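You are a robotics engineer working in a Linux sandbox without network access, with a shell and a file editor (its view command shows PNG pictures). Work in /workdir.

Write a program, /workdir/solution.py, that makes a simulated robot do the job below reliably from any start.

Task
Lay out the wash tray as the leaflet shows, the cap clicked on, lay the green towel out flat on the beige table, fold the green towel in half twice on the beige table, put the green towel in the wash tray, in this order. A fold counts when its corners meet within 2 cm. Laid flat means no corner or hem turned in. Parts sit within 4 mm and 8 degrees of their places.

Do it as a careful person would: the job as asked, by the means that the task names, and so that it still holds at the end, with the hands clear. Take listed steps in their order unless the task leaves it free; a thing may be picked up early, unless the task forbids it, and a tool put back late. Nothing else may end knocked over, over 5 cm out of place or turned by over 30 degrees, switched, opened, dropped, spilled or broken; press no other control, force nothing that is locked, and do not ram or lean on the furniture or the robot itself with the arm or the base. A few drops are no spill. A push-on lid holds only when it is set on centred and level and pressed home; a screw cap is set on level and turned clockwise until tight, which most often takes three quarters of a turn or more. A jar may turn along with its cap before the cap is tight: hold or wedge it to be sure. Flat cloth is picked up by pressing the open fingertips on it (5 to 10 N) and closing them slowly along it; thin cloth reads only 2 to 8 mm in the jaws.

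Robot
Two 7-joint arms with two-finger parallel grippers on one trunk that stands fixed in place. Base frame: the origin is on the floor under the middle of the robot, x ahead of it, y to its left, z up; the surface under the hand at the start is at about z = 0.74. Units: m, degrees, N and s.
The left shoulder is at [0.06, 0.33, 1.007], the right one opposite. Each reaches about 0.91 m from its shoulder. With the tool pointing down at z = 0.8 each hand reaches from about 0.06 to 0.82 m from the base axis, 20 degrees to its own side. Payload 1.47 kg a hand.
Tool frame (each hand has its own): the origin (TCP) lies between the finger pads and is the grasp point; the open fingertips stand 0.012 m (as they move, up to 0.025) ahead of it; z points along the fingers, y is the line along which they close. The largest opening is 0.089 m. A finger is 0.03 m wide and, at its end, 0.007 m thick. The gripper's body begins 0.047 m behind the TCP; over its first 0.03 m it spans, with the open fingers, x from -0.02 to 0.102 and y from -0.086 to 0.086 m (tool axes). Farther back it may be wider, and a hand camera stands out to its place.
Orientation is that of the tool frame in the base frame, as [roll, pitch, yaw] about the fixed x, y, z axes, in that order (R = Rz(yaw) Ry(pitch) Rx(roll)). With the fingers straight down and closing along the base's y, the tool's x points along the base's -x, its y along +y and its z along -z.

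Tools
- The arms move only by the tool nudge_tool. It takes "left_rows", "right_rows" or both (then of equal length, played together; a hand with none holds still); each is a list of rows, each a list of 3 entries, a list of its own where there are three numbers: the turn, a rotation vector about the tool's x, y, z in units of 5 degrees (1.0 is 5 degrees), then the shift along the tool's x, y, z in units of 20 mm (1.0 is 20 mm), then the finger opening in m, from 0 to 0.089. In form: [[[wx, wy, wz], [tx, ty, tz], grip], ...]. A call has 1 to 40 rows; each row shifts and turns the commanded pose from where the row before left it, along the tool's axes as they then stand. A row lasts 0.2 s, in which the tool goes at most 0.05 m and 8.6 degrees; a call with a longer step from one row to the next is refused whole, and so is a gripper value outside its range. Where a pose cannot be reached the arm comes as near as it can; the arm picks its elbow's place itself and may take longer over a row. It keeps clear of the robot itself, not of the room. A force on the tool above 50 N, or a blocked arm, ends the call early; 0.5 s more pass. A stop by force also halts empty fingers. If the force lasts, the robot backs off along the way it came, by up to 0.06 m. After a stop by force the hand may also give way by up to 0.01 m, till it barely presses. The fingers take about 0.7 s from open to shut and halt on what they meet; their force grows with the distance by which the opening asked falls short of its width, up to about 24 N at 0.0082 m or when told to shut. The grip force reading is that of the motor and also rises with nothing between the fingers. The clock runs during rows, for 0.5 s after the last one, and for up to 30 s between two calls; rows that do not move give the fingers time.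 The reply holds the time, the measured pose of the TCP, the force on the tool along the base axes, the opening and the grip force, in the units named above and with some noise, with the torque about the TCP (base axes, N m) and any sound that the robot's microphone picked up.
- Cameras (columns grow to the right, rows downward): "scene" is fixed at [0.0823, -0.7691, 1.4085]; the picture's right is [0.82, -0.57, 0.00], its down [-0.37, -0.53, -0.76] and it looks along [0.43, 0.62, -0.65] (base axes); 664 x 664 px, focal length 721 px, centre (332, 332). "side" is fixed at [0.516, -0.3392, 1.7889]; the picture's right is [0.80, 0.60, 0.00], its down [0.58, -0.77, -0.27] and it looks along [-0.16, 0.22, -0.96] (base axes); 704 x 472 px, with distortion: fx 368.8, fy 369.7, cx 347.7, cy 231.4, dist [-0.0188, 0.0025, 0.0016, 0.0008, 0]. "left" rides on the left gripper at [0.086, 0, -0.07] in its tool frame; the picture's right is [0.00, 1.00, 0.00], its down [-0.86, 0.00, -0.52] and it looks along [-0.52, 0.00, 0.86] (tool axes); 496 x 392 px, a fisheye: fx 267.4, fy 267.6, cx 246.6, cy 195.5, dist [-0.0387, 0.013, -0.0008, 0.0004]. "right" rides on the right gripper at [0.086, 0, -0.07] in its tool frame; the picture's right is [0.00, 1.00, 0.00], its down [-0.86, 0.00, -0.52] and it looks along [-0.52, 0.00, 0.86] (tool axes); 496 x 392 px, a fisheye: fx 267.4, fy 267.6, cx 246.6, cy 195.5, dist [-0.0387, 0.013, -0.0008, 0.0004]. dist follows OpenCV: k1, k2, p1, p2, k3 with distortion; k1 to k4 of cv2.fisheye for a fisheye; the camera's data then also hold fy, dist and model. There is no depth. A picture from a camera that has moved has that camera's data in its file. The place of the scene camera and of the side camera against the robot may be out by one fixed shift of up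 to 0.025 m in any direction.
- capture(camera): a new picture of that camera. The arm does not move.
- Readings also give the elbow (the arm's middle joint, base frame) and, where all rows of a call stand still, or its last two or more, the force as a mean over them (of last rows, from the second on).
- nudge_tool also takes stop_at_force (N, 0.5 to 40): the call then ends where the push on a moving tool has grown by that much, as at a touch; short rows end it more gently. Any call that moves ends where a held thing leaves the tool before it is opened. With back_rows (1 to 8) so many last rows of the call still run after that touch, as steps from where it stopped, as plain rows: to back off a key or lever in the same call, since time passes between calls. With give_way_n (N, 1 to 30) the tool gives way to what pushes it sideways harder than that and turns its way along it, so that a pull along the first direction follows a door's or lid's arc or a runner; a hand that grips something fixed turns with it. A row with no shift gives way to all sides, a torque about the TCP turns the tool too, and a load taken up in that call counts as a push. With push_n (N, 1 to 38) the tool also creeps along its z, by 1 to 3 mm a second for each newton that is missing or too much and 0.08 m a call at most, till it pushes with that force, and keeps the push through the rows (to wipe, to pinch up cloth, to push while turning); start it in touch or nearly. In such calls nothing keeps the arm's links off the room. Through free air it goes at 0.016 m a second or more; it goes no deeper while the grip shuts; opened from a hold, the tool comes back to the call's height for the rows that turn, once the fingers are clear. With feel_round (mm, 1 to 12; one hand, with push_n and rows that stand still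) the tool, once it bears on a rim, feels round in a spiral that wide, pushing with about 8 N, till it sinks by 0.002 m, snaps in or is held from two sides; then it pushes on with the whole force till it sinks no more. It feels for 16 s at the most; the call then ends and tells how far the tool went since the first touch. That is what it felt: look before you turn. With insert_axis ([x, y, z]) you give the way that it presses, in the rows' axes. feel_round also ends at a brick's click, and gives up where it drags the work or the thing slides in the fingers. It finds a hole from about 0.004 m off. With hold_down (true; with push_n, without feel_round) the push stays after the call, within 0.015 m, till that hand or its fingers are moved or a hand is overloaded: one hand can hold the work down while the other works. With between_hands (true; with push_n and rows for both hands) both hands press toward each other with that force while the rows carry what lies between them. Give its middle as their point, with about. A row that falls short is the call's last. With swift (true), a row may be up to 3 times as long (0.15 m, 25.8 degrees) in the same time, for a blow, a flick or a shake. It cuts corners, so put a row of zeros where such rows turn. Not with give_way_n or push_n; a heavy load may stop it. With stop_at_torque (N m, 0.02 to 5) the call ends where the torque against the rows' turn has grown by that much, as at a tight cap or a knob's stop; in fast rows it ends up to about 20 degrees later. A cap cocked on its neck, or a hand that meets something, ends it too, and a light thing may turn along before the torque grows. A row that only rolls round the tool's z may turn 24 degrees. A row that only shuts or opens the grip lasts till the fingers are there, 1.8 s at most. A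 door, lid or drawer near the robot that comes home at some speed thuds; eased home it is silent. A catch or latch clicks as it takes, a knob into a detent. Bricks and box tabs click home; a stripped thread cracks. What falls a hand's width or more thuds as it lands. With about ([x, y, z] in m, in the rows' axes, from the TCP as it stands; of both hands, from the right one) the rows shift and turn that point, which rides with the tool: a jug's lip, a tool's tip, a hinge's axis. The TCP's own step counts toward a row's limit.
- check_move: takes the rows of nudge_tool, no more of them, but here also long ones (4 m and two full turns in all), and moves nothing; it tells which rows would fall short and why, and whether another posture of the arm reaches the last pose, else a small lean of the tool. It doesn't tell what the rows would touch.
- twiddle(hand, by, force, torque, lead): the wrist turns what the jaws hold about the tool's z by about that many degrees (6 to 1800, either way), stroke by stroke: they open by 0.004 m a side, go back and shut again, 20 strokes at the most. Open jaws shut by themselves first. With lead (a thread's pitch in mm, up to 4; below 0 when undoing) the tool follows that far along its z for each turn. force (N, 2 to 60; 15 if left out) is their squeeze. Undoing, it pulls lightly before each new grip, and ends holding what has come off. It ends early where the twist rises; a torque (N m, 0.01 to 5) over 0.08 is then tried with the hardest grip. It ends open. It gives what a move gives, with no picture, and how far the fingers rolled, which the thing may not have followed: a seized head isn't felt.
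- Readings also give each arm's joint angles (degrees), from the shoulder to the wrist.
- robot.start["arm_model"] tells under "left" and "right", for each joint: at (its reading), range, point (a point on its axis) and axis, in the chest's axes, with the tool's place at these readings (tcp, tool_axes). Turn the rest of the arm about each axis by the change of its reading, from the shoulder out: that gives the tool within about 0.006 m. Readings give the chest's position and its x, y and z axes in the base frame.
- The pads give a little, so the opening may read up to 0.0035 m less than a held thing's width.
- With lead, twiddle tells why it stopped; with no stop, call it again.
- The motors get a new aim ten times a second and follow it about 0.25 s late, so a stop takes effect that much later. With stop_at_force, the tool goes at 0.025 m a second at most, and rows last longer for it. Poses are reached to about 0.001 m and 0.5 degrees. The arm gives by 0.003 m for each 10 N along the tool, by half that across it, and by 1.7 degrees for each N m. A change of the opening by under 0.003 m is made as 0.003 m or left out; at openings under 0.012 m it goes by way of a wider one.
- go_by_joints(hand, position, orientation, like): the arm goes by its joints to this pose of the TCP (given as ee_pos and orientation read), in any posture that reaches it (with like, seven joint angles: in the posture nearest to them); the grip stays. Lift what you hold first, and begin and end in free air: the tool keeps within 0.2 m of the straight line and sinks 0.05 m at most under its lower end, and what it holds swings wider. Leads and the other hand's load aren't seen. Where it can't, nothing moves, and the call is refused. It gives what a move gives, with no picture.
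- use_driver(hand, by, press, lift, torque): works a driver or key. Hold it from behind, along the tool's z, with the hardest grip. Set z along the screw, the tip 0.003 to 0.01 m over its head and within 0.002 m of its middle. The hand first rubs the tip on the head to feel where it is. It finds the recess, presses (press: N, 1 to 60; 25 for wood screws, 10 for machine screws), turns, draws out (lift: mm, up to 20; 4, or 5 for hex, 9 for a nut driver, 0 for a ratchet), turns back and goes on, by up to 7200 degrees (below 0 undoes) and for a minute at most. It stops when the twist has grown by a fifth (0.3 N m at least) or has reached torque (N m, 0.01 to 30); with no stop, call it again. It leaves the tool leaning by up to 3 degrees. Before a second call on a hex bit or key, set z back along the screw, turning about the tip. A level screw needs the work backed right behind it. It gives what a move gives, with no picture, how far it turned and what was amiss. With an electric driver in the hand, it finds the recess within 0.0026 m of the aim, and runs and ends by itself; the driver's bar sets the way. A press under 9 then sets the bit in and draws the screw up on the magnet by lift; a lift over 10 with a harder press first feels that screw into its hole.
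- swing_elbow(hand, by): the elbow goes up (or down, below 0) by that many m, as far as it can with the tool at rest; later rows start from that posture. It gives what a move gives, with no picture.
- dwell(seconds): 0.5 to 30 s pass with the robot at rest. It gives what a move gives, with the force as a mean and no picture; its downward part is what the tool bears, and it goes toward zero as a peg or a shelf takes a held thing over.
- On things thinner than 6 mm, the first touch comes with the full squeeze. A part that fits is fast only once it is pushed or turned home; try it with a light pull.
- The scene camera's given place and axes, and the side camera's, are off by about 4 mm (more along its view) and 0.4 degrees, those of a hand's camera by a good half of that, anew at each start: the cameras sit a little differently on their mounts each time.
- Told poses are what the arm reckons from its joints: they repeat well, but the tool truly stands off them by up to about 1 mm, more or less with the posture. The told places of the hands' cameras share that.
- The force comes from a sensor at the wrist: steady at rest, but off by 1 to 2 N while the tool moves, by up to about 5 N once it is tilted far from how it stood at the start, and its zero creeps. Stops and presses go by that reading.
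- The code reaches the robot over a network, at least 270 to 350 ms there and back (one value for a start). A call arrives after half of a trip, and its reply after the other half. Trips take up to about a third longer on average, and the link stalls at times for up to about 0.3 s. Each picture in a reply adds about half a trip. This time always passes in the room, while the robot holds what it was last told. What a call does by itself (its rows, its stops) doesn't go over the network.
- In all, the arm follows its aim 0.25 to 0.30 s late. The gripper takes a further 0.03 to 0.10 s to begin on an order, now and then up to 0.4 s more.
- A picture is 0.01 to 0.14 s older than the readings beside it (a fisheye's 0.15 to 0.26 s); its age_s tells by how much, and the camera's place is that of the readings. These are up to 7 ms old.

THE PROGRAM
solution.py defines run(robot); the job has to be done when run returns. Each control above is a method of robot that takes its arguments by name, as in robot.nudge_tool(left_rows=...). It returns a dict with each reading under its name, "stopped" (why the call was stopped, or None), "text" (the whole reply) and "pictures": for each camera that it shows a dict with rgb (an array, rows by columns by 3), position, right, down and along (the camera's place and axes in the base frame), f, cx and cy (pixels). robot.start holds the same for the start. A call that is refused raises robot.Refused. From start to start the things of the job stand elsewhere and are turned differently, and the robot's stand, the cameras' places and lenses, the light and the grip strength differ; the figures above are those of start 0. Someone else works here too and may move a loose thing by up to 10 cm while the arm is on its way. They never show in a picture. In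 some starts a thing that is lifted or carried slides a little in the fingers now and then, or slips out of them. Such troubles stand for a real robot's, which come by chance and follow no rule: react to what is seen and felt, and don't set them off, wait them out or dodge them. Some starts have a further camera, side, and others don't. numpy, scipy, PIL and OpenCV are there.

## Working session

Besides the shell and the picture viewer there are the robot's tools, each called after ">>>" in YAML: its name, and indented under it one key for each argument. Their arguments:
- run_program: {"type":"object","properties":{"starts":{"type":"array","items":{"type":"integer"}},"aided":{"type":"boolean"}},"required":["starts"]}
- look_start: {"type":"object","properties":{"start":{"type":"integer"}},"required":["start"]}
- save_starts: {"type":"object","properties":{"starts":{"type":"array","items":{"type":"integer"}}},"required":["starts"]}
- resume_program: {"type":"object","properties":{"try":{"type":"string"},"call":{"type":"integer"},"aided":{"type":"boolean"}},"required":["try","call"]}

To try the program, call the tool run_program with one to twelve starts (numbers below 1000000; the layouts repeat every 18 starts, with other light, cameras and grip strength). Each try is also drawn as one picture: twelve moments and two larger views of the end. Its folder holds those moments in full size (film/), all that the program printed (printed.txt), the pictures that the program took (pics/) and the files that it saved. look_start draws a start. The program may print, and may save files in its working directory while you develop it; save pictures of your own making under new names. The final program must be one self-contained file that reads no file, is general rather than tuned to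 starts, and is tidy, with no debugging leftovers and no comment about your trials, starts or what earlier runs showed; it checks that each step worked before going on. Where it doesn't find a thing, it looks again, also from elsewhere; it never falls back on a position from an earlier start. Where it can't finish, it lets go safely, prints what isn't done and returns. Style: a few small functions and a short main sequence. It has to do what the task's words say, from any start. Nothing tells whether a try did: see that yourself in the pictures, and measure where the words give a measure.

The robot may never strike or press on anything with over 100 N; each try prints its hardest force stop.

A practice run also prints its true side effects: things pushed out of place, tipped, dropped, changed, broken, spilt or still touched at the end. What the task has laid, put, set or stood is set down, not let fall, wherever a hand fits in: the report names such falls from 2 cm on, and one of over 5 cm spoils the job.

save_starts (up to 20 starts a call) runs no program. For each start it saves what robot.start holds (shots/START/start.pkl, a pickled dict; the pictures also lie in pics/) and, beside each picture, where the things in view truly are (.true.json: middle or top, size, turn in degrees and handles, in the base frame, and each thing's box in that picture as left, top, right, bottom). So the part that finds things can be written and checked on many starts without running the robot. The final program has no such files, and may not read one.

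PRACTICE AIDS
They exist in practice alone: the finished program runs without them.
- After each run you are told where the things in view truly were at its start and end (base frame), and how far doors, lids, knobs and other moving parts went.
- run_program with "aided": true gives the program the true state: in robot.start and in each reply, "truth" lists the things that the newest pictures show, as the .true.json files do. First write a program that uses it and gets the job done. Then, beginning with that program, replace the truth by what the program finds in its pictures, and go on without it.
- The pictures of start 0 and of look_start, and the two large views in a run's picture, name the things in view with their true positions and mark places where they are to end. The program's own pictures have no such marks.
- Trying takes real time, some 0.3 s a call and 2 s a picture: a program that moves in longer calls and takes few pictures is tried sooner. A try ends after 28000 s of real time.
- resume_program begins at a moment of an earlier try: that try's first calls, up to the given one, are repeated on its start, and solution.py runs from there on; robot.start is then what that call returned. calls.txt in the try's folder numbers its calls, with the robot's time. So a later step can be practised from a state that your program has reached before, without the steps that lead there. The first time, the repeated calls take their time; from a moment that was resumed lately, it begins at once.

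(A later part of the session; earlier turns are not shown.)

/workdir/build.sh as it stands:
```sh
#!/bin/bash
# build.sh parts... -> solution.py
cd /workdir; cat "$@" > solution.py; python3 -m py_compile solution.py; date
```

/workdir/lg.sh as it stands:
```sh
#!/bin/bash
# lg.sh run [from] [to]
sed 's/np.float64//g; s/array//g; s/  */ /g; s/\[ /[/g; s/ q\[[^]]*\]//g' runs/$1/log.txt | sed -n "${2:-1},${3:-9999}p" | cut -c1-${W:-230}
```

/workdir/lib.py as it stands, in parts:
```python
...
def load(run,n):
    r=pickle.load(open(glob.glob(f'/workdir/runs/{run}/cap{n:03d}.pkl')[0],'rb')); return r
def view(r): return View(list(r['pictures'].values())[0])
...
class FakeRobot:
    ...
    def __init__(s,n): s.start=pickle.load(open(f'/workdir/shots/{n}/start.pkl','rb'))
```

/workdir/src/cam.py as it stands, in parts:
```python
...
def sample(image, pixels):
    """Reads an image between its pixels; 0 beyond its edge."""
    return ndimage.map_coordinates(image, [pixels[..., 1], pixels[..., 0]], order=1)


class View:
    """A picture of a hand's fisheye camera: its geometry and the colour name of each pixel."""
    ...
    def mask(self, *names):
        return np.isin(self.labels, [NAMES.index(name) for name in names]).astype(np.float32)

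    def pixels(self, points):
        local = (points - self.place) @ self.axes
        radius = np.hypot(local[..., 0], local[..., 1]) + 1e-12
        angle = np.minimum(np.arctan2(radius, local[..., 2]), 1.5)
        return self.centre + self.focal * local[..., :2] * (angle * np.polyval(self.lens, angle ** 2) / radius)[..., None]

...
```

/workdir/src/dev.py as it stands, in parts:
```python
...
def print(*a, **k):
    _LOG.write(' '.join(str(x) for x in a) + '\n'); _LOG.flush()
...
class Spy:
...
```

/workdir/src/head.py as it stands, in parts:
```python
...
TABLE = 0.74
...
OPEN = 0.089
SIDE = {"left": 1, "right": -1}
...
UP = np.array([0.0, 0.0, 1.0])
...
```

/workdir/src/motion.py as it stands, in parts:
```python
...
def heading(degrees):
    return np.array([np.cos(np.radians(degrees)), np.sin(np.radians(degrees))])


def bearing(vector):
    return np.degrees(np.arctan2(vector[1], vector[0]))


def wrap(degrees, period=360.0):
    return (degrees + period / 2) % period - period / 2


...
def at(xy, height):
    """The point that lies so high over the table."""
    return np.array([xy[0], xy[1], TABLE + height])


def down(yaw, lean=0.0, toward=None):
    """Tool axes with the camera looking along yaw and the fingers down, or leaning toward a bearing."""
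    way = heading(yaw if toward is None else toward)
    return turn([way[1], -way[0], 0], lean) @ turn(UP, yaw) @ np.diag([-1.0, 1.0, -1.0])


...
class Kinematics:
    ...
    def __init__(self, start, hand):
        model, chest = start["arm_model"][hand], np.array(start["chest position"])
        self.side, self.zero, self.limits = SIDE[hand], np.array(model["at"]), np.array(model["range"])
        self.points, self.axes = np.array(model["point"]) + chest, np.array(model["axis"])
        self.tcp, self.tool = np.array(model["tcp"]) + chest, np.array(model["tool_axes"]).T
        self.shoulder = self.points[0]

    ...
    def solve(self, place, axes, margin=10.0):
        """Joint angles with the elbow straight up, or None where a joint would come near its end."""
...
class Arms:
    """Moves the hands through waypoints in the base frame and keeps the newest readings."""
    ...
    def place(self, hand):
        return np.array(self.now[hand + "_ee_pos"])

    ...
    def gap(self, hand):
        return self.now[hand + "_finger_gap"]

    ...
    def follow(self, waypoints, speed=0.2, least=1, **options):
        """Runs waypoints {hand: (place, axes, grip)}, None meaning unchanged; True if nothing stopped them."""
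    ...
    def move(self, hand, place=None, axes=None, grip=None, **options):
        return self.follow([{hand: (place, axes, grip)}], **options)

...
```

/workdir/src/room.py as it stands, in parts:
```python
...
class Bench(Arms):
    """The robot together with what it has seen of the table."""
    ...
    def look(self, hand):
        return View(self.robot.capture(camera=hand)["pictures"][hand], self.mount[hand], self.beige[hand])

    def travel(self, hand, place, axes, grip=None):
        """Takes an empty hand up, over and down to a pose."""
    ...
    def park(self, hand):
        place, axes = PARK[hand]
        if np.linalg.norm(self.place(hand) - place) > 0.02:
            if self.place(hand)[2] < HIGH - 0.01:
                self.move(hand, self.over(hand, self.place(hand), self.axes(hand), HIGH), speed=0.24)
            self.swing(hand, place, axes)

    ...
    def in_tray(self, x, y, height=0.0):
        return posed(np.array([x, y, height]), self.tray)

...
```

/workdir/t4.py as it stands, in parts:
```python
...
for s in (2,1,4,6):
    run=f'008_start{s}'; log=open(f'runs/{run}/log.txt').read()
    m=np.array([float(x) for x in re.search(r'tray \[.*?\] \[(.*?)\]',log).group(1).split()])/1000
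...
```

View /workdir/runs/009_start0/film.png

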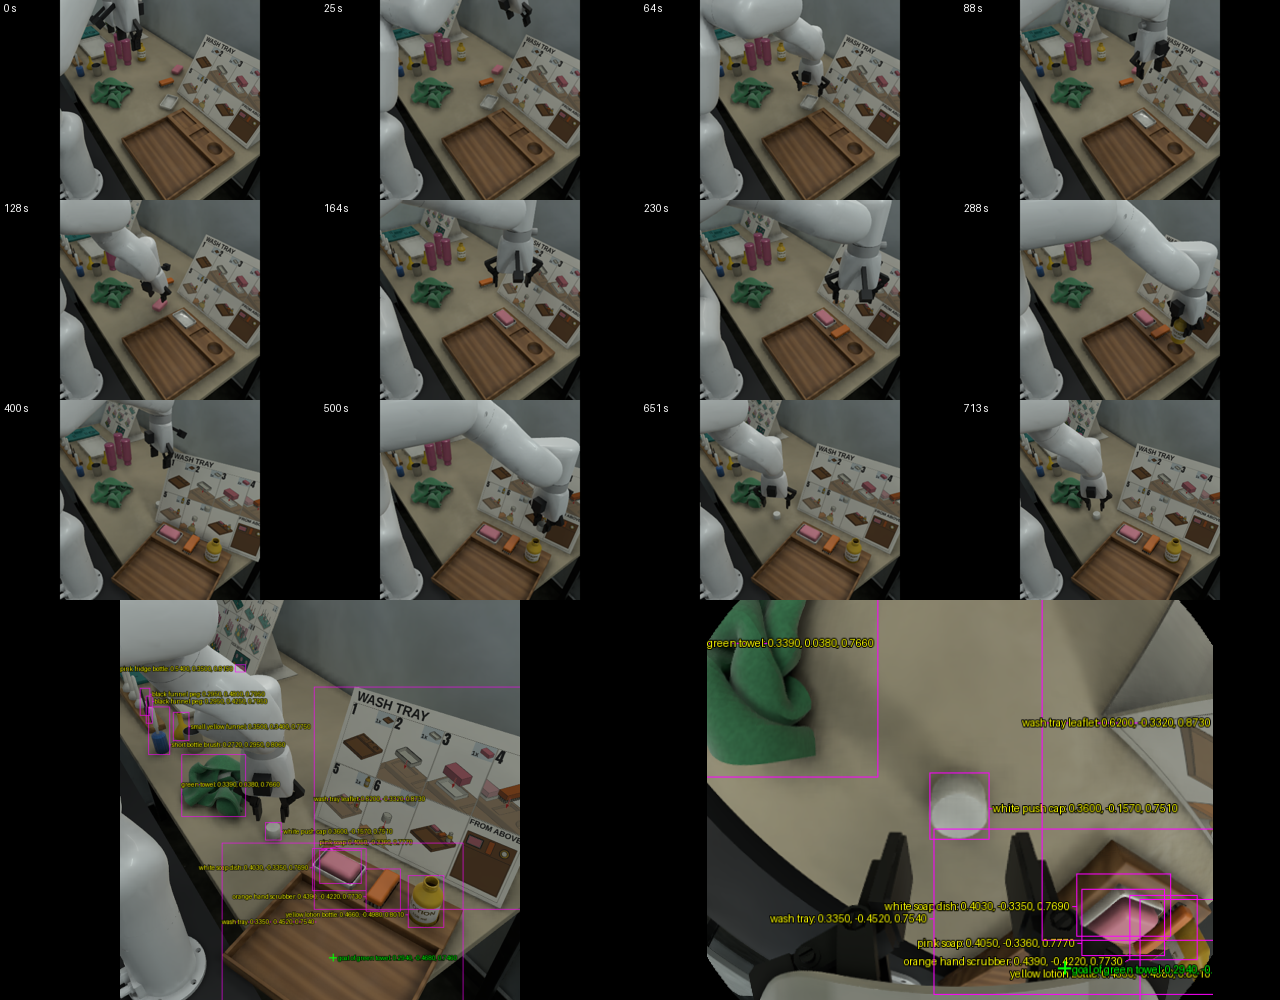

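```bash
cd /workdir && W=220 ./lg.sh 009_start8 293 380; echo; echo ===== 11; W=220 ./lg.sh 009_start11 311 356
```

```text
plan cap ((0.012116893383796727), 'right', (0, 0, 0.033), ([0.5519, -0.4296, 0.094 , 176. ])) [0.5845 -0.1091 0.8495]
 #199 421.1 (2.2) nudge l [0.5682, -0.1008, 1.0102] F[-0.3, -0.4, 0.1] g44.8/0 
 #200 425.8 (5.7) go_by l [0.3595, 0.4002, 1.1001] F[0.0, 0.4, 0.4] g44.8/0 
 #201 431.0 (5.7) go_by r [0.5849, -0.1082, 1.0096] F[-0.3, -0.2, 0.3] g88.8/0 
 #202 432.4 (2.0) nudge r [0.5844, -0.1099, 0.88] F[0.4, 0.1, 0.6] g88.8/0 
 #203 capture right real 587 took 2.4
spot cap [0.5846 -0.1099 0. 154.7351] 0.94
 #204 434.3 (1.7) nudge r [0.5846, -0.1097, 0.8189] F[0.1, 0.3, 0.4] g88.8/0 
 #205 capture right real 591 took 2.2
spot cap [0.5843 -0.1101 0. 154.7351] 0.86
 #206 436.3 (2.0) nudge r [0.5838, -0.1102, 0.7992] F[-0.3, -0.2, 0.2] g52.8/0 
 #207 438.3 (2.4) nudge {'stop_at_force': 5} r [0.5836, -0.1105, 0.7703] F[-0.3, 0.0, 0.3] g52.8/0 
 #208 440.0 (3.2) nudge r [0.5836, -0.1106, 0.7705] F[-0.13, -0.01, 0.3] g36.8/0 
 #209 441.9 (3.2) nudge r [0.5836, -0.1106, 0.7705] F[-0.09, 0.01, 0.35] g32.8/27 
 TRUE white push cap [0.585, -0.111, 0.752] 64.0 0
 #210 capture right real 604 took 2.3
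inhand [0.5836 -0.1106 0.001 154.5993] [0. 0. -0.0018 0. ] 0.67
 #211 446.4 (9.1) nudge r [0.5526, -0.4282, 0.8999] F[-0.2, 0.0, 0.3] g32.0/25 
 TRUE white push cap [0.554, -0.428, 0.881] 70.0 0
 #212 capture right real 615 took 2.5
inhand [0.5526 -0.4282 0.1304 176.2 ] [0. 0. -0.0016 0. ] 0.69
 #213 448.3 (2.8) nudge r [0.5523, -0.4305, 0.892] F[-0.3, -0.1, 0.2] g32.0/26 
 TRUE white push cap [0.554, -0.43, 0.873] 70.0 0
 #214 451.0 (6.7) nudge {'stop_at_force': 4} r [0.5525, -0.4296, 0.8728] F[-0.6, 0.0, 1.2] g32.0/26 STOP
 TRUE yellow lotion bottle [0.553, -0.429, 0.801] -95.0 1
 TRUE white push cap [0.554, -0.429, 0.854] 70.0 0
 #215 453.9 (8.0) nudge {'push_n': 28} r [0.5571, -0.4303, 0.867] F[-5.16, 0.49, 21.92] g32.0/25 heard: snap
 TRUE yellow lotion bottle [0.555, -0.43, 0.802] -94.0 4
 TRUE white push cap [0.558, -0.43, 0.853] 71.0 4
 #216 471.0 (47.0) nudge {'push_n': 28, 'feel_round': 4} r [0.5571, -0.4336, 0.8656] F[-1.26, 0.35, 8.53] g32.0/25 the right tool went since the first touch: [-0.0002, -0.0035, -0.0013]
 TRUE white soap dish [0.555, -0.257, 0.769] -89.0 0
 TRUE pink soap [0.555, -0.257, 0.777] 92.0 0
 TRUE orange hand scrubber [0.557, -0.351, 0.773] 91.0 0
 TRUE yellow lotion bottle [0.557, -0.433, 0.801] -93.0 0
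 TRUE white push cap [0.557, -0.433, 0.852] 71.0 0
 TRUE wash tray [0.451, -0.344, 0.754] -89.0 0
down [0.0052 -0.004 0.0021] 0.0
 #217 473.1 (5.0) nudge r [0.557, -0.4336, 0.8657] F[-0.06, -0.03, 0.24] g45.2/0 
 TRUE white push cap [0.557, -0.433, 0.853] 71.0 0
 #218 474.7 (2.1) nudge r [0.5547, -0.4336, 0.9095] F[-0.2, -0.3, -0.1] g45.2/0 
 #219 476.1 (2.0) nudge r [0.5539, -0.4338, 1.0101] F[-0.4, -0.1, -0.3] g45.2/0 
 #220 479.6 (4.6) go_by r [0.5117, -0.3726, 1.01] F[0.1, -0.1, 0.2] g45.2/0 
 #221 481.0 (2.0) nudge r [0.5119, -0.3723, 0.9007] F[-0.2, 0.0, 0.6] g88.8/0 
 #222 capture right real 698 took 2.2
 #223 483.1 (2.2) nudge r [0.511, -0.3725, 1.0084] F[0.0, 0.1, -0.4] g88.8/0 
 #224 488.8 (7.5) go_by r [0.5117, -0.487, 1.0097] F[-0.2, 0.1, 0.3] g88.8/0 
 #225 490.4 (1.9) nudge r [0.5124, -0.4869, 0.9011] F[-0.2, -0.2, 0.7] g88.8/0 
 #226 capture right real 712 took 2.4
tray [0.4514 -0.3438 0. 1.0703] 0.8615384615384616
spot cap [0.5647 -0.4236 0.094 176. ] 0.49
seated cap 0.014135367114666514 0.0 0.010393812279278061
plan cap ((0.0015902568837159268), 'right', (200, -15, 0.033), ([0.5871, -0.1112, 0. , 209.0602])) [0.5693 -0.4223 0.9049]
 #227 522.5 (34.0) nudge r [0.5113, -0.4866, 1.0083] F[0.0, 0.2, -0.4] g88.8/0 
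 #228 524.6 (4.5) go_by r [0.5965, -0.4136, 1.0097] F[0.0, 0.4, 0.3] g88.8/0 
 #229 525.8 (1.7) nudge r [0.5968, -0.4153, 0.9755] F[0.1, 0.2, -0.2] g88.8/0 
 #230 capture right real 864 took 2.2
spot cap [0.558 -0.4336 0.094 176. ] 0.86
 #231 527.7 (2.3) nudge r [0.5748, -0.4286, 0.9168] F[0.1, 0.2, 0.3] g88.8/0 
 #232 capture right real 869 took 2.4
spot cap [0.5605 -0.4315 0.094 176. ] 1.0
 #233 529.7 (1.8) nudge r [0.573, -0.428, 0.8981] F[0.2, -0.1, 0.4] g52.8/0 
 #234 531.8 (2.5) nudge {'stop_at_force': 5} r [0.565, -0.4297, 0.8685] F[-0.2, 0.2, 0.4] g52.8/0 
 #235 533.2 (1.7) nudge r [0.5651, -0.4297, 0.8689] F[-0.15, 0.18, 0.34] g36.8/0 
 #236 535.3 (3.6) nudge r [0.5651, -0.4298, 0.8689] F[-0.15, 0.13, 0.42] g32.8/27 
 TRUE yellow lotion bottle [0.557, -0.432, 0.801] -93.0 1
 TRUE white push cap [0.557, -0.432, 0.853] 71.0 1
 #237 539.8 (12.7) nudge r [0.5893, -0.1079, 0.8547] F[0.4, 0.3, 1.2] g32.0/25 
 TRUE white soap dish [0.529, -0.123, 0.769] -77.0 0
 TRUE pink soap [0.529, -0.122, 0.777] 104.0 0
 TRUE orange hand scrubber [0.553, -0.18, 0.784] 102.0 87
 TRUE yellow lotion bottle [0.55, -0.154, 0.833] -41.0 80
 TRUE white push cap [0.583, -0.115, 0.841] 137.0 80
 TRUE wash tray [0.445, -0.23, 0.754] -77.0 0
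 #238 542.4 (8.0) nudge {'stop_at_force': 4} r [0.5898, -0.108, 0.8227] F[-0.2, 0.1, -0.2] g31.6/25 STOP
 TRUE orange hand scrubber [0.552, -0.183, 0.784] 100.0 90
 TRUE yellow lotion bottle [0.551, -0.152, 0.822] -41.0 107
 TRUE white push cap [0.584, -0.115, 0.807] 143.0 107
down [-0.0004 -0.0004 0.0478] 0.0
 #239 545.3 (5.5) nudge r [0.5898, -0.1084, 0.8233] F[-0.09, 0.17, -0.26] g45.2/0 
 TRUE orange hand scrubber [0.552, -0.183, 0.784] 103.0 90
 TRUE yellow lotion bottle [0.561, -0.143, 0.813] -46.0 116
 TRUE white push cap [0.594, -0.111, 0.791] 141.0 116
 #240 546.8 (3.0) nudge r [0.5982, -0.098, 0.8718] F[0.0, 0.0, -0.4] g45.2/0 
 TRUE pink soap [0.529, -0.122, 0.777] 103.0 0
 TRUE orange hand scrubber [0.552, -0.184, 0.784] 104.0 90
 TRUE yellow lotion bottle [0.585, -0.127, 0.8] -52.0 144
 TRUE white push cap [0.61, -0.11, 0.759] 140.0 144
plan cap ((0.01200141000346916), 'right', (0, 0, 0.033), ([0.5519, -0.4296, 0.094 , 176. ])) [0.5871 -0.1112 0.8495]

===== 11
plan cap ((0.012138641083983881), 'right', (20, 0, 0.033), ([0.6022, -0.4784, 0.094 , -88.5 ])) [0.7192 -0.075 0.8495]
 #217 457.5 (11.2) go_by r [0.6814, -0.0892, 1.0107] F[0.0, 0.0, -0.2] g88.8/0 
 #218 459.8 (2.6) nudge r [0.7209, -0.0749, 0.8792] F[0.0, 0.1, -0.2] g88.8/0 
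 #219 capture right real 640 took 1.9
spot cap [0.7201 -0.0747 0. 25.0814] 1.0
 #220 461.8 (1.6) nudge r [0.7196, -0.0744, 0.8194] F[0.2, 0.1, -0.2] g88.8/0 
 #221 capture right real 644 took 1.9
spot cap [0.7203 -0.0741 0. 25.0814] 0.89
 #222 463.6 (1.7) nudge r [0.7205, -0.0741, 0.8001] F[0.0, 0.0, 0.0] g52.8/0 
 #223 466.5 (3.5) nudge {'stop_at_force': 5} r [0.7206, -0.074, 0.7685] F[0.1, 0.1, -0.2] g52.8/0 
 #224 468.2 (2.6) nudge r [0.7206, -0.074, 0.7687] F[0.09, 0.14, -0.14] g36.8/0 
 #225 470.3 (3.5) nudge r [0.7207, -0.074, 0.7687] F[0.1, 0.14, -0.09] g32.8/27 
 TRUE white push cap [0.72, -0.075, 0.751] -47.0 0
 #226 capture right real 658 took 2.3
inhand [0.7207 -0.074 -0.0008 25.2998] [0. 0. 0.0001 0. ] 0.73
 #227 479.6 (17.7) nudge r [0.6011, -0.478, 0.8997] F[0.4, 0.4, -0.2] g32.8/27 
 TRUE white push cap [0.601, -0.477, 0.882] -161.0 0
 #228 capture right real 678 took 2.2
inhand [0.6011 -0.478 0.1302 -88.6998] [0. 0. 0.0002 0. ] 0.32
 #229 481.3 (2.5) nudge r [0.6024, -0.479, 0.8914] F[0.3, 0.2, 0.0] g32.8/28 
 TRUE white push cap [0.602, -0.478, 0.874] -160.0 0
 #230 484.0 (6.1) nudge {'stop_at_force': 4} r [0.6024, -0.4786, 0.871] F[0.0, 0.0, 0.7] g32.8/28 STOP
 TRUE yellow lotion bottle [0.602, -0.478, 0.801] -90.0 0
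 TRUE white push cap [0.602, -0.478, 0.854] -160.0 0
 #231 486.8 (7.6) nudge {'push_n': 28} r [0.6042, -0.4808, 0.858] F[-5.37, -0.68, 19.11] g32.8/27 heard: snap
 TRUE orange hand scrubber [0.602, -0.396, 0.773] 90.0 0
 TRUE yellow lotion bottle [0.603, -0.479, 0.801] -89.0 1
 TRUE white push cap [0.604, -0.479, 0.852] -160.0 1
down [0.002 -0.0024 -0.0055] 0.0
 #232 489.3 (5.3) nudge r [0.6042, -0.4811, 0.8584] F[0.23, 0.16, -0.03] g44.9/0 
 TRUE yellow lotion bottle [0.602, -0.479, 0.801] -89.0 0
 TRUE white push cap [0.602, -0.479, 0.853] -160.0 0
 #233 490.8 (2.1) nudge r [0.6022, -0.4777, 0.8902] F[0.2, 0.2, -0.4] g44.9/0 
 #234 492.3 (2.1) nudge r [0.6021, -0.4784, 1.0085] F[0.2, -0.2, -0.6] g44.9/0 
 #235 494.2 (3.9) go_by r [0.5619, -0.4206, 1.0095] F[0.3, 0.0, -0.2] g44.9/0 
 #236 495.7 (2.1) nudge r [0.5616, -0.4213, 0.9002] F[-0.2, 0.4, -0.2] g88.8/0 
 #237 capture right real 712 took 2.3
 #238 497.7 (2.2) nudge r [0.5615, -0.4208, 1.0108] F[0.3, 0.2, -0.3] g88.8/0 
 #239 503.4 (7.3) go_by r [0.5623, -0.5355, 1.01] F[0.2, 0.2, -0.3] g88.8/0 
 #240 504.9 (1.9) nudge r [0.5617, -0.5364, 0.9009] F[0.2, 0.1, 0.5] g88.8/0 
 #241 capture right real 725 took 2.0
tray [0.496 -0.3882 0. 0.1397] 0.859375
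spot cap NOT FOUND [(([0.6088, -0.4705, 0.094 , -88.5 ]), (0.31875))]
 #242 507.0 (2.5) nudge r [0.5621, -0.5356, 1.0093] F[0.5, 0.1, -0.4] g88.8/0 
 #243 513.2 (8.4) go_by r [0.3598, -0.3998, 1.1004] F[0.2, 0.4, -0.2] g88.8/0 
 #244 515.3 (2.9) go_by l [0.4298, 0.0487, 1.0886] F[-0.2, 0.4, 0.3] g88.8/0 
```

```bash
cd /workdir && cat lib.py; for s in 1 3 9 11; do echo == $s; W=150 ./lg.sh 009_start$s | grep -A9 "heard: snap" | grep -v TRUE | head -8; done; head -5 runs/009_start9/calls.txt; grep -h -A25 '"wash tray leaflet"' shots/*/pics/*scene.true.json | tr -d ' \n' | cut -c1-600
```

```text
note=print
import pickle, glob, sys, json, time
for f in ['head','motion','cam','shapes','room','parts']: exec(open(f'/workdir/src/{f}.py').read())
np.set_printoptions(precision=4, suppress=True, linewidth=200)
def load(run,n):
    r=pickle.load(open(glob.glob(f'/workdir/runs/{run}/cap{n:03d}.pkl')[0],'rb')); return r
def view(r): return View(list(r['pictures'].values())[0])
def ortho(v,x0,x1,y0,y1,h,res):
    xs=np.arange(x1,x0,-res); ys=np.arange(y1,y0,-res)
    P=np.stack([*np.meshgrid(xs,ys,indexing='ij'),np.full((len(xs),len(ys)),TABLE+h)],-1)
    px=v.pixels(P).astype(np.float32)
    return cv2.remap(np.ascontiguousarray(v.rgb[:,:,::-1]),px[...,0],px[...,1],cv2.INTER_CUBIC)
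def tile(ims,cols,out):
    H=max(i.shape[0] for i in ims); W=max(i.shape[1] for i in ims)
    ims=[np.pad(i,((0,H-i.shape[0]),(0,W-i.shape[1]),(0,0))) for i in ims]
    while len(ims)%cols: ims.append(ims[0]*0)
    cv2.imwrite(out,np.vstack([np.hstack(ims[i:i+cols]) for i in range(0,len(ims),cols)]))
PAL=np.array([(140,170,180),(255,255,255),(120,120,120),(0,0,0),(30,70,120),(0,160,0),(200,160,255),(160,0,200),(0,120,255),(0,230,230),(255,0,0)],np.uint8)
def labimg(v): return (PAL[v.labels]*(0.5+0.5*v.clear[...,None])).astype(np.uint8)
TRUE={'white soap dish':DISH,'pink soap':SOAP,'orange hand scrubber':SCRUBBER,'yellow lotion bottle':BOTTLE,'white push cap':CAP}
import re
def caps(run): return sorted(int(f[-7:-4]) for f in glob.glob(f'/workdir/runs/{run}/cap*.pkl'))
def hmap(pts):
    H=np.zeros((90,150)); i=np.round((pts[:,0]-0.15)/0.01).astype(int); j=np.round((pts[:,1]+0.7)/0.01).astype(int)
    np.maximum.at(H,(i,j),pts[:,2]-TABLE)
    return cv2.resize(cv2.applyColorMap((H[::-1,::-1]/0.27*255).astype(np.uint8),cv2.COLORMAP_TURBO),None,fx=3.3,fy=3.3,interpolation=cv2.INTER_NEAREST)

_B={}
def vw(run,n,mount=np.zeros(6)):
    r=load(run,n); h=list(r['pictures'])[0]; s=int(run.split('start')[1].split('_')[0])
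    if (run,h) not in _B:
        import os
        f=f'/workdir/runs/{run}/start.pkl'
        st=pickle.load(open(f if os.path.exists(f) else f'/workdir/shots/{s}/start.pkl','rb')); _B[run,h]=View(st['pictures'][h]).beige
    v=View(r['pictures'][h],mount,_B[run,h]); v.hand=h; v.truth={t['name']:t for t in r.get('truth') or []}; v.n=n
    return v

class FakeRobot:
    Refused=Exception
    def __init__(s,n): s.start=pickle.load(open(f'/workdir/shots/{n}/start.pkl','rb'))
== 1
 #250 471.2 (7.2) nudge {'push_n': 28} r [0.5073, -0.4308, 0.8594] F[-6.22, -0.8, 20.12] g32.8/26 heard: snap
down [0.002 -0.0008 -0.0041] 0.0
 #251 473.7 (4.4) nudge r [0.5066, -0.4306, 0.8597] F[-0.19, -0.45, 0.28] g44.9/0 
 #252 475.1 (1.8) nudge r [0.5044, -0.4298, 0.896] F[-0.1, -0.3, 0.0] g44.9/0 
 #253 476.6 (1.9) nudge r [0.5056, -0.4298, 1.0099] F[0.2, -0.5, 0.0] g44.9/0 
== 3
 #184 370.5 (7.4) nudge {'push_n': 28} r [0.506, -0.4812, 0.8584] F[-4.88, 2.14, 19.2] g32.5/25 heard: snap
down [0.0032 -0.0003 -0.0051] 0.0017850991815590983
 #185 373.0 (6.2) nudge r [0.5062, -0.4811, 0.8588] F[-0.5, 0.03, 0.1] g44.4/0 
 #186 374.5 (2.2) nudge r [0.5024, -0.4808, 0.8919] F[-0.4, 0.0, -0.2] g44.4/0 
 #187 376.0 (1.9) nudge r [0.5025, -0.4814, 1.01] F[-0.3, -0.2, -0.2] g44.4/0 
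== 9
 #274 581.5 (8.4) nudge {'push_n': 28} r [0.507, -0.481, 0.868] F[-5.96, 1.68, 22.61] g31.9/27 heard: snap
 #275 598.6 (53.9) nudge {'push_n': 28, 'feel_round': 4} r [0.5065, -0.4804, 0.8673] F[-0.31, 0.4, 8.61] g31.9/27 the right tool went since the first 
== 11
 #231 486.8 (7.6) nudge {'push_n': 28} r [0.6042, -0.4808, 0.858] F[-5.37, -0.68, 19.11] g32.8/27 heard: snap
down [0.002 -0.0024 -0.0055] 0.0
 #232 489.3 (5.3) nudge r [0.6042, -0.4811, 0.8584] F[0.23, 0.16, -0.03] g44.9/0 
 #233 490.8 (2.1) nudge r [0.6022, -0.4777, 0.8902] F[0.2, 0.2, -0.4] g44.9/0 
 #234 492.3 (2.1) nudge r [0.6021, -0.4784, 1.0085] F[0.2, -0.2, -0.6] g44.9/0 
1 1.2 s nudge_tool
2 4.1 s go_by_joints
3 5.2 s nudge_tool
4 7.5 s go_by_joints
5 7.8 s capture
{"time_s":0.0,"things":[{"name":"whitesoapdish","centre":[0.419,-0.151,0.749],"size":[0.09,0.058,0.018],"yaw":-121.0,"tilt":0,"foot_top_z":[0.74,0.758],"box":[260,297,293,341]},{"name":"pinksoap","centre":[0.588,0.092,0.753],"size":[0.074,0.044,0.026],"yaw":10.0,"tilt":0,"foot_top_z":[0.74,0.766],"box":[243,440,294,490]},{"name":"orangehandscrubber","centre":[0.679,0.201,0.755],"size":[0.032,0.076,0.03],"yaw":-15.0,"tilt":0,"foot_top_z":[0.74,0.77],"box":[236,528,273,592]},{"name":"yellowlotionbottle","centre":[0.621,-0.044,0.793],"size":[0.05,0.05,0.106],"yaw":78.0,"tilt":0,"foot_top_z":[0.74
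```

```bash
cd /workdir && cat > mkbases.py <<'E'
import pickle,re,sys
exec(open('lib.py').read())
out={}
for run,call in [a.split(':') for a in sys.argv[1:]]:
    st=pickle.load(open(f'runs/{run}/start.pkl','rb')); L=open(f'runs/{run}/log.txt').read().split('\n')
    stop=[i for i,l in enumerate(L) if l.startswith(f'  #{call} ')][0]
    tr=[l for l in L[:stop] if l.startswith('tray')]
    nums=lambda s:[float(x) for x in re.findall(r'-?\d+\.?\d*(?:e-?\d+)?',s)]
    out[int(run.split('start')[1])]=dict(arm_model=st['arm_model'],chest=st['chest position'],beige={h:View(st['pictures'][h]).beige.tolist() for h in SIDE},mount=[x/1000 for x in nums(tr[0])[4:10]],tray=nums(tr[-1])[:4],f=st['pictures']['right']['f'])
    print(run,L[stop][:100],out[int(run.split('start')[1])]['tray'],st['pictures']['right']['f'])
open('bases.py','w').write('BASES = '+repr(out)+'\n'+'''
def resume(robot):
    robot = Spy(robot)
    f = robot.capture(camera='right')['pictures']['right']['f']
    key = min(BASES, key=lambda k: abs(BASES[k]['f'] - f)); base = BASES[key]
    robot.start = dict(robot.dwell(seconds=0.5), arm_model=base['arm_model']); robot.start['chest position'] = base['chest']
    b = Bench.__new__(Bench); Arms.__init__(b, robot)
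    b.mount = {'left': np.zeros(6), 'right': np.array(base['mount'])}; b.beige = {h: np.array(v, np.float32) for h, v in base['beige'].items()}
    b.tray = np.array(base['tray']); b.grip = {h: (b.gap(h) if b.gap(h) > 0.015 else 0.0) for h in SIDE}; b.key = key
    print('base', key, b.tray)
    return b
''')
E
python3 mkbases.py 009_start1:253 009_start3:187 009_start9:278 009_start11:234; W=150 ./lg.sh 009_start9 | grep -A25 "heard: snap" | grep -v TRUE
cat > eb.py <<'E'

def corners(b):
    b.robot.capture(camera='scene')
    return np.array(b.robot.truth['green towel']['own_corners'])

def silhouette(view, h=0.005):
    pts = np.moveaxis(np.mgrid[0.1:0.95:0.003, -0.35:0.5:0.003, TABLE + h:TABLE + h + 0.001], 0, -1).reshape(-1, 3)
    return pts[sample(view.mask('green'), view.pixels(pts)) > 0.5][:, :2]

def outward(sil, c):
    near = sil[np.linalg.norm(sil - c[:2], axis=1) < 0.045]
    return bearing(c[:2] - near.mean(0))

def overview(b):
    b.park('left')
    b.travel('right', b.in_tray(-0.03, 0.38, 0.32), down(0, -12), OPEN)
    return b.look('right')

def pinch(b, hand, c, out, yaw, inset=0.018):
    xy = c[:2] - inset * heading(out)
    b.move(hand, at(xy, c[2] - TABLE + 0.05), down(yaw), 0.04)
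    b.move(hand, at(xy, 0.018), stop_at_force=3)
    b.move(hand, least=2, push_n=7)
    b.move(hand, grip=0.0, least=6, push_n=7)

def choose_yaw(b, hand, c, out, final_out):
    """camera inward (yaw = out+180 means camera outward)"""
    best = []
    for extra in (0, 180):
        yaw = out + extra
        q = b.model[hand].solve(at(c[:2], 0.03), down(yaw))
        if q is None: continue
        q7 = q[6] + SIDE[hand] * wrap(final_out - out)
        best.append((max(abs(q[6]), abs(q7)), extra))
    print('yaws', hand, best)
    return min(best)[1]

def both(b, mid, line, width, h, outs, extra, lean=0):
    return {hand: (b.in_tray(*(np.array(mid) + SIDE[hand] * width / 2 * heading(line)), h), down(outs[hand] + extra[hand], lean, 0), None) for hand in SIDE}

def run(robot):
    import traceback
    try:
        b = resume(robot)
        v = overview(b); C = corners(b); sil = silhouette(v)
        c = {'right': C[1], 'left': C[3]}
        out = {h: outward(sil, c[h]) for h in c}; fin = {'left': 90, 'right': -90}
        extra = {h: choose_yaw(b, h, c[h], out[h], fin[h]) for h in c}
        print('out', out, extra)
        b.travel('right', at(c['right'][:2] + 0.03 * heading(out['right']), 0.10), down(out['right'] + extra['right']), 0.04)
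        pinch(b, 'right', c['right'], out['right'], out['right'] + extra['right'])
        b.travel('left', at(c['left'][:2], 0.10), down(out['left'] + extra['left']), 0.04)
        pinch(b, 'left', c['left'], out['left'], out['left'] + extra['left'])
        corners(b)
        b.follow([{h: (b.place(h) + 0.10 * UP, None, None) for h in SIDE}], speed=0.15)
        b.follow([both(b, (-0.05, 0.38), 90, 0.30, 0.34, fin, extra)], speed=0.15)
        corners(b)
        b.follow([both(b, (-0.05, 0.38), 90, 0.56, 0.34, fin, extra)], speed=0.025, stop_at_force=3)
        d = np.linalg.norm(b.place('left') - b.place('right')); print('span', d)
        corners(b); b.look('left'); b.look('right')
        w = min(d - 0.01, 0.40)
        b.follow([both(b, (-0.13, 0.37), 90, w, 0.30, fin, extra), both(b, (0.14, 0.37), 90, w, 0.05, fin, extra), both(b, (0.16, 0.37), 90, w, 0.032, fin, extra)], speed=0.12)
        corners(b)
        b.follow([{h: (None, None, 0.04) for h in SIDE}], least=3)
        b.follow([{h: (b.place(h) + 0.12 * UP, None, None) for h in SIDE}], speed=0.15)
        v = overview(b); C = corners(b)
        print('dists', [np.linalg.norm(C[i] - C[j]).round(3) for i, j in ((0, 1), (1, 2), (2, 3), (3, 0), (0, 2), (1, 3))])
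    except Exception:
        print(traceback.format_exc())
E
./build.sh src/{head,motion,cam,shapes,room,dev}.py bases.py eb.py
```

```text
009_start1   #253 476.6 (1.9) nudge  r [0.5056, -0.4298, 1.0099] F[0.2, -0.5, 0.0] g44.9/0 q[4, -4, -16, 114, - [0.3985, -0.3413, 0.0, 0.8025] 267.4
009_start3   #187 376.0 (1.9) nudge  r [0.5025, -0.4814, 1.01] F[-0.3, -0.2, -0.2] g44.4/0 q[-9, -1, -9, 112, 0 [0.3966, -0.3899, 0.0, 0.3511] 267.4
009_start9   #278 603.9 (2.0) nudge  r [0.5044, -0.4792, 1.0104] F[0.0, 0.0, -0.2] g45.2/0 q[-4, -1, -14, 111,  [0.3986, -0.3905, 0.0, -0.012] 267.4
009_start11   #234 492.3 (2.1) nudge  r [0.6021, -0.4784, 1.0085] F[0.2, -0.2, -0.6] g44.9/0 q[-48, 21, 40, 88,  [0.4959, -0.3882, 0.0, 0.05] 267.4
 #274 581.5 (8.4) nudge {'push_n': 28} r [0.507, -0.481, 0.868] F[-5.96, 1.68, 22.61] g31.9/27 heard: snap
 #275 598.6 (53.9) nudge {'push_n': 28, 'feel_round': 4} r [0.5065, -0.4804, 0.8673] F[-0.31, 0.4, 8.61] g31.9/27 the right tool went since the first 
down [0.0021 0.0001 0.0038] 0.000808014853195008
 #276 600.9 (5.5) nudge r [0.5068, -0.4809, 0.8673] F[-0.25, -0.14, 0.59] g45.2/0 
 #277 602.4 (2.1) nudge r [0.5049, -0.4789, 0.9113] F[-0.2, 0.1, 0.0] g45.2/0 
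 #278 603.9 (2.0) nudge r [0.5044, -0.4792, 1.0104] F[0.0, 0.0, -0.2] g45.2/0 
 #279 609.0 (7.4) go_by r [0.4643, -0.4229, 1.01] F[-0.3, -0.1, 0.3] g45.2/0 
 #280 610.5 (2.3) nudge r [0.4639, -0.4234, 0.9005] F[-0.1, 0.0, 0.2] g88.9/0 
 #281 capture right real 951 took 2.0
 #282 612.5 (2.2) nudge r [0.4639, -0.4234, 1.0096] F[-0.4, -0.1, 0.2] g88.9/0 
 #283 618.2 (7.5) go_by r [0.4644, -0.5381, 1.0099] F[-0.4, 0.0, 0.3] g88.9/0 
 #284 619.6 (2.4) nudge r [0.4642, -0.5373, 0.9007] F[-0.5, 0.0, 0.4] g88.9/0 
 #285 capture right real 965 took 2.0
tray [0.4015 -0.3913 0. 0.4633] 0.8515625
spot cap [0.5129 -0.4715 0.094 91. ] 0.35
seated cap 0.012363085454526693 1.095563118357583e-14 0.010735252671606008
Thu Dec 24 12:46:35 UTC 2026
```

```bash
cd /workdir && sed -i "s/f=st\['pictures'\]\['right'\]\['f'\])/f=list(st['pictures']['scene']['position']))/; s/st\['pictures'\]\['right'\]\['f'\])$/st['pictures']['scene']['position'])/; s/f = robot.capture(camera='right')\['pictures'\]\['right'\]\['f'\]/f = np.array(robot.capture(camera='scene')['pictures']['scene']['position'])/; s/abs(BASES\[k\]\['f'\] - f)/np.linalg.norm(BASES[k]['f'] - f)/" mkbases.py && python3 mkbases.py 009_start1:253 009_start3:187 009_start9:285 009_start11:234 && ./build.sh src/{head,motion,cam,shapes,room,dev}.py bases.py eb.py
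```

```text
009_start1   #253 476.6 (1.9) nudge  r [0.5056, -0.4298, 1.0099] F[0.2, -0.5, 0.0] g44.9/0 q[4, -4, -16, 114, - [0.3985, -0.3413, 0.0, 0.8025] [ 0.7561 -0.5328  1.5982]
009_start3   #187 376.0 (1.9) nudge  r [0.5025, -0.4814, 1.01] F[-0.3, -0.2, -0.2] g44.4/0 q[-9, -1, -9, 112, 0 [0.3966, -0.3899, 0.0, 0.3511] [ 0.1512 -0.9924  1.7441]
009_start9   #285 capture right real 965 took 2.0 [0.3986, -0.3905, 0.0, -0.012] [0.7312 0.4014 1.6242]
009_start11   #234 492.3 (2.1) nudge  r [0.6021, -0.4784, 1.0085] F[0.2, -0.2, -0.6] g44.9/0 q[-48, 21, 40, 88,  [0.4959, -0.3882, 0.0, 0.05] [ 0.2475 -0.8066  1.3952]
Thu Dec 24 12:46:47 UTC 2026
```

>>> resume_program:
  try: "009_start3"
  call: 187
  aided: true

```text
start 3: the program ran to its end; ended at 448 s after 37 calls; force stops 0; side effects: dr bottle was pushed out of place; picture: runs/010_start3/film.png
truly, at the start (base frame, m): white soap dish middle [0.62, -0.194, 0.749], turned -97.0 degrees; pink soap middle [0.65, -0.037, 0.753], turned 96.0 degrees; orange hand scrubber middle [0.65, 0.084, 0.755], turned 80.0 degrees; yellow lotion bottle middle [0.758, 0.059, 0.793], turned 175.0 degrees; white push cap middle [0.547, -0.138, 0.751], turned -34.0 degrees; green towel middle [0.368, 0.038, 0.763], its own corners [[0.359, 0.021, 0.743], [0.316, -0.07, 0.749], [0.361, 0.155, 0.746], [0.468, -0.001, 0.743]], 25% lying open; beige table top [0.547, 0.183, 0.74], turned 90.0 degrees; wash tray top [0.351, -0.39, 0.746], turned 90.0 degrees; pink fridge bottle middle [0.445, 0.26, 0.815], turned 90.0 degrees; pink fridge bottle middle [0.54, 0.26, 0.815], turned 90.0 degrees; pink fridge bottle middle [0.54, 0.35, 0.815], turned 90.0 degrees; steel brush cup middle [0.35, 0.25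, 0.77], turned -90.0 degrees; small yellow funnel middle [0.445, 0.35, 0.775], turned 90.0 degrees; small yellow funnel middle [0.35, 0.34, 0.775], turned 90.0 degrees; short bottle brush middle [0.272, 0.295, 0.806], turned -90.0 degrees; wash tray middle [0.395, -0.39, 0.754], turned -90.0 degrees
truly, at the end (base frame, m): white soap dish middle [0.502, -0.304, 0.769], turned -90.0 degrees; pink soap middle [0.502, -0.305, 0.777], turned 91.0 degrees; orange hand scrubber middle [0.504, -0.399, 0.773], turned 90.0 degrees; yellow lotion bottle middle [0.502, -0.48, 0.801], turned -92.0 degrees; white push cap middle [0.502, -0.48, 0.853], turned 66.0 degrees; green towel middle [0.523, -0.034, 0.752], its own corners [[0.453, -0.168, 0.743], [0.57, -0.238, 0.755], [0.374, 0.05, 0.748], [0.547, 0.203, 0.751]], 47% lying open; beige table top [0.547, 0.183, 0.74], turned 90.0 degrees; wash tray top [0.352, -0.391, 0.746], turned 90.0 degrees; pink fridge bottle middle [0.445, 0.26, 0.815], turned 90.0 degrees; black funnel peg middle [0.295, 0.425, 0.795], turned -90.0 degrees; pink fridge bottle middle [0.54, 0.35, 0.815], turned 90.0 degrees; black funnel peg middle [0.295, 0.48, 0.795], turned -90.0 degrees; small yellow funnel middle [0.35, 0.34, 0.775], turned 90.0 degrees; short bottle brush middle [0.272, 0.295, 0.806], turned -90.0 degrees; white bottle peg middle [0.295, 0.54, 0.803], turned -90.0 degrees; small yellow funnel middle [0.445, 0.35, 0.775], turned 90.0 degrees
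```

>>> resume_program:
  try: "009_start11"
  call: 234
  aided: true

```text
start 11: the program ran to its end; ended at 568 s after 37 calls; force stops 0; side effects: dr bottle was pushed out of place; picture: runs/011_start11/film.png
truly, at the start (base frame, m): white soap dish middle [0.502, -0.132, 0.749], turned -99.0 degrees; pink soap middle [0.658, 0.016, 0.753], turned -110.0 degrees; orange hand scrubber middle [0.798, 0.063, 0.755], turned 128.0 degrees; yellow lotion bottle middle [0.745, 0.203, 0.793], turned 105.0 degrees; white push cap middle [0.762, -0.02, 0.751], turned -54.0 degrees; green towel middle [0.443, 0.064, 0.765], its own corners [[0.426, 0.044, 0.743], [0.371, -0.03, 0.75], [0.455, 0.159, 0.743], [0.519, -0.002, 0.745]], 23% lying open; beige table top [0.647, 0.183, 0.74], turned 90.0 degrees; wash tray top [0.451, -0.39, 0.746], turned 90.0 degrees; pink fridge bottle middle [0.545, 0.26, 0.815], turned 90.0 degrees; steel brush cup middle [0.45, 0.25, 0.77], turned -90.0 degrees; pink fridge bottle middle [0.64, 0.26, 0.815], turned 90.0 degrees; short bottle brush middle [0.372, 0.295, 0.806], turned -90.0 degrees; small yellow funnel middle [0.45, 0.34, 0.775], turned 90.0 degrees; pink fridge bottle middle [0.64, 0.35, 0.815], turned 90.0 degrees; small yellow funnel middle [0.545, 0.35, 0.775], turned 90.0 degrees; black funnel peg middle [0.395, 0.425, 0.795], turned -90.0 degrees
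truly, at the end (base frame, m): white soap dish middle [0.602, -0.303, 0.769], turned -90.0 degrees; pink soap middle [0.602, -0.303, 0.777], turned -90.0 degrees; orange hand scrubber middle [0.602, -0.396, 0.773], turned 90.0 degrees; yellow lotion bottle middle [0.602, -0.479, 0.801], turned -89.0 degrees; white push cap middle [0.602, -0.479, 0.853], turned -160.0 degrees; green towel middle [0.621, -0.034, 0.75], its own corners [[0.551, -0.179, 0.746], [0.666, -0.245, 0.761], [0.47, 0.071, 0.748], [0.641, 0.202, 0.745]], 52% lying open; beige table top [0.647, 0.183, 0.74], turned 90.0 degrees; wash tray top [0.452, -0.389, 0.746], turned 90.0 degrees; black funnel peg middle [0.395, 0.425, 0.795], turned -90.0 degrees; black funnel peg middle [0.395, 0.48, 0.795], turned -90.0 degrees; short bottle brush middle [0.372, 0.295, 0.806], turned -90.0 degrees; white bottle peg middle [0.395, 0.54, 0.803], turned -90.0 degrees; small yellow funnel middle [0.45, 0.34, 0.775], turned 90.0 degrees; pink fridge bottle middle [0.545, 0.26, 0.815], turned 90.0 degrees; white bottle peg middle [0.395, 0.605, 0.803], turned -90.0 degrees; steel brush cup middle [0.45, 0.25, 0.77], turned -90.0 degrees
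```

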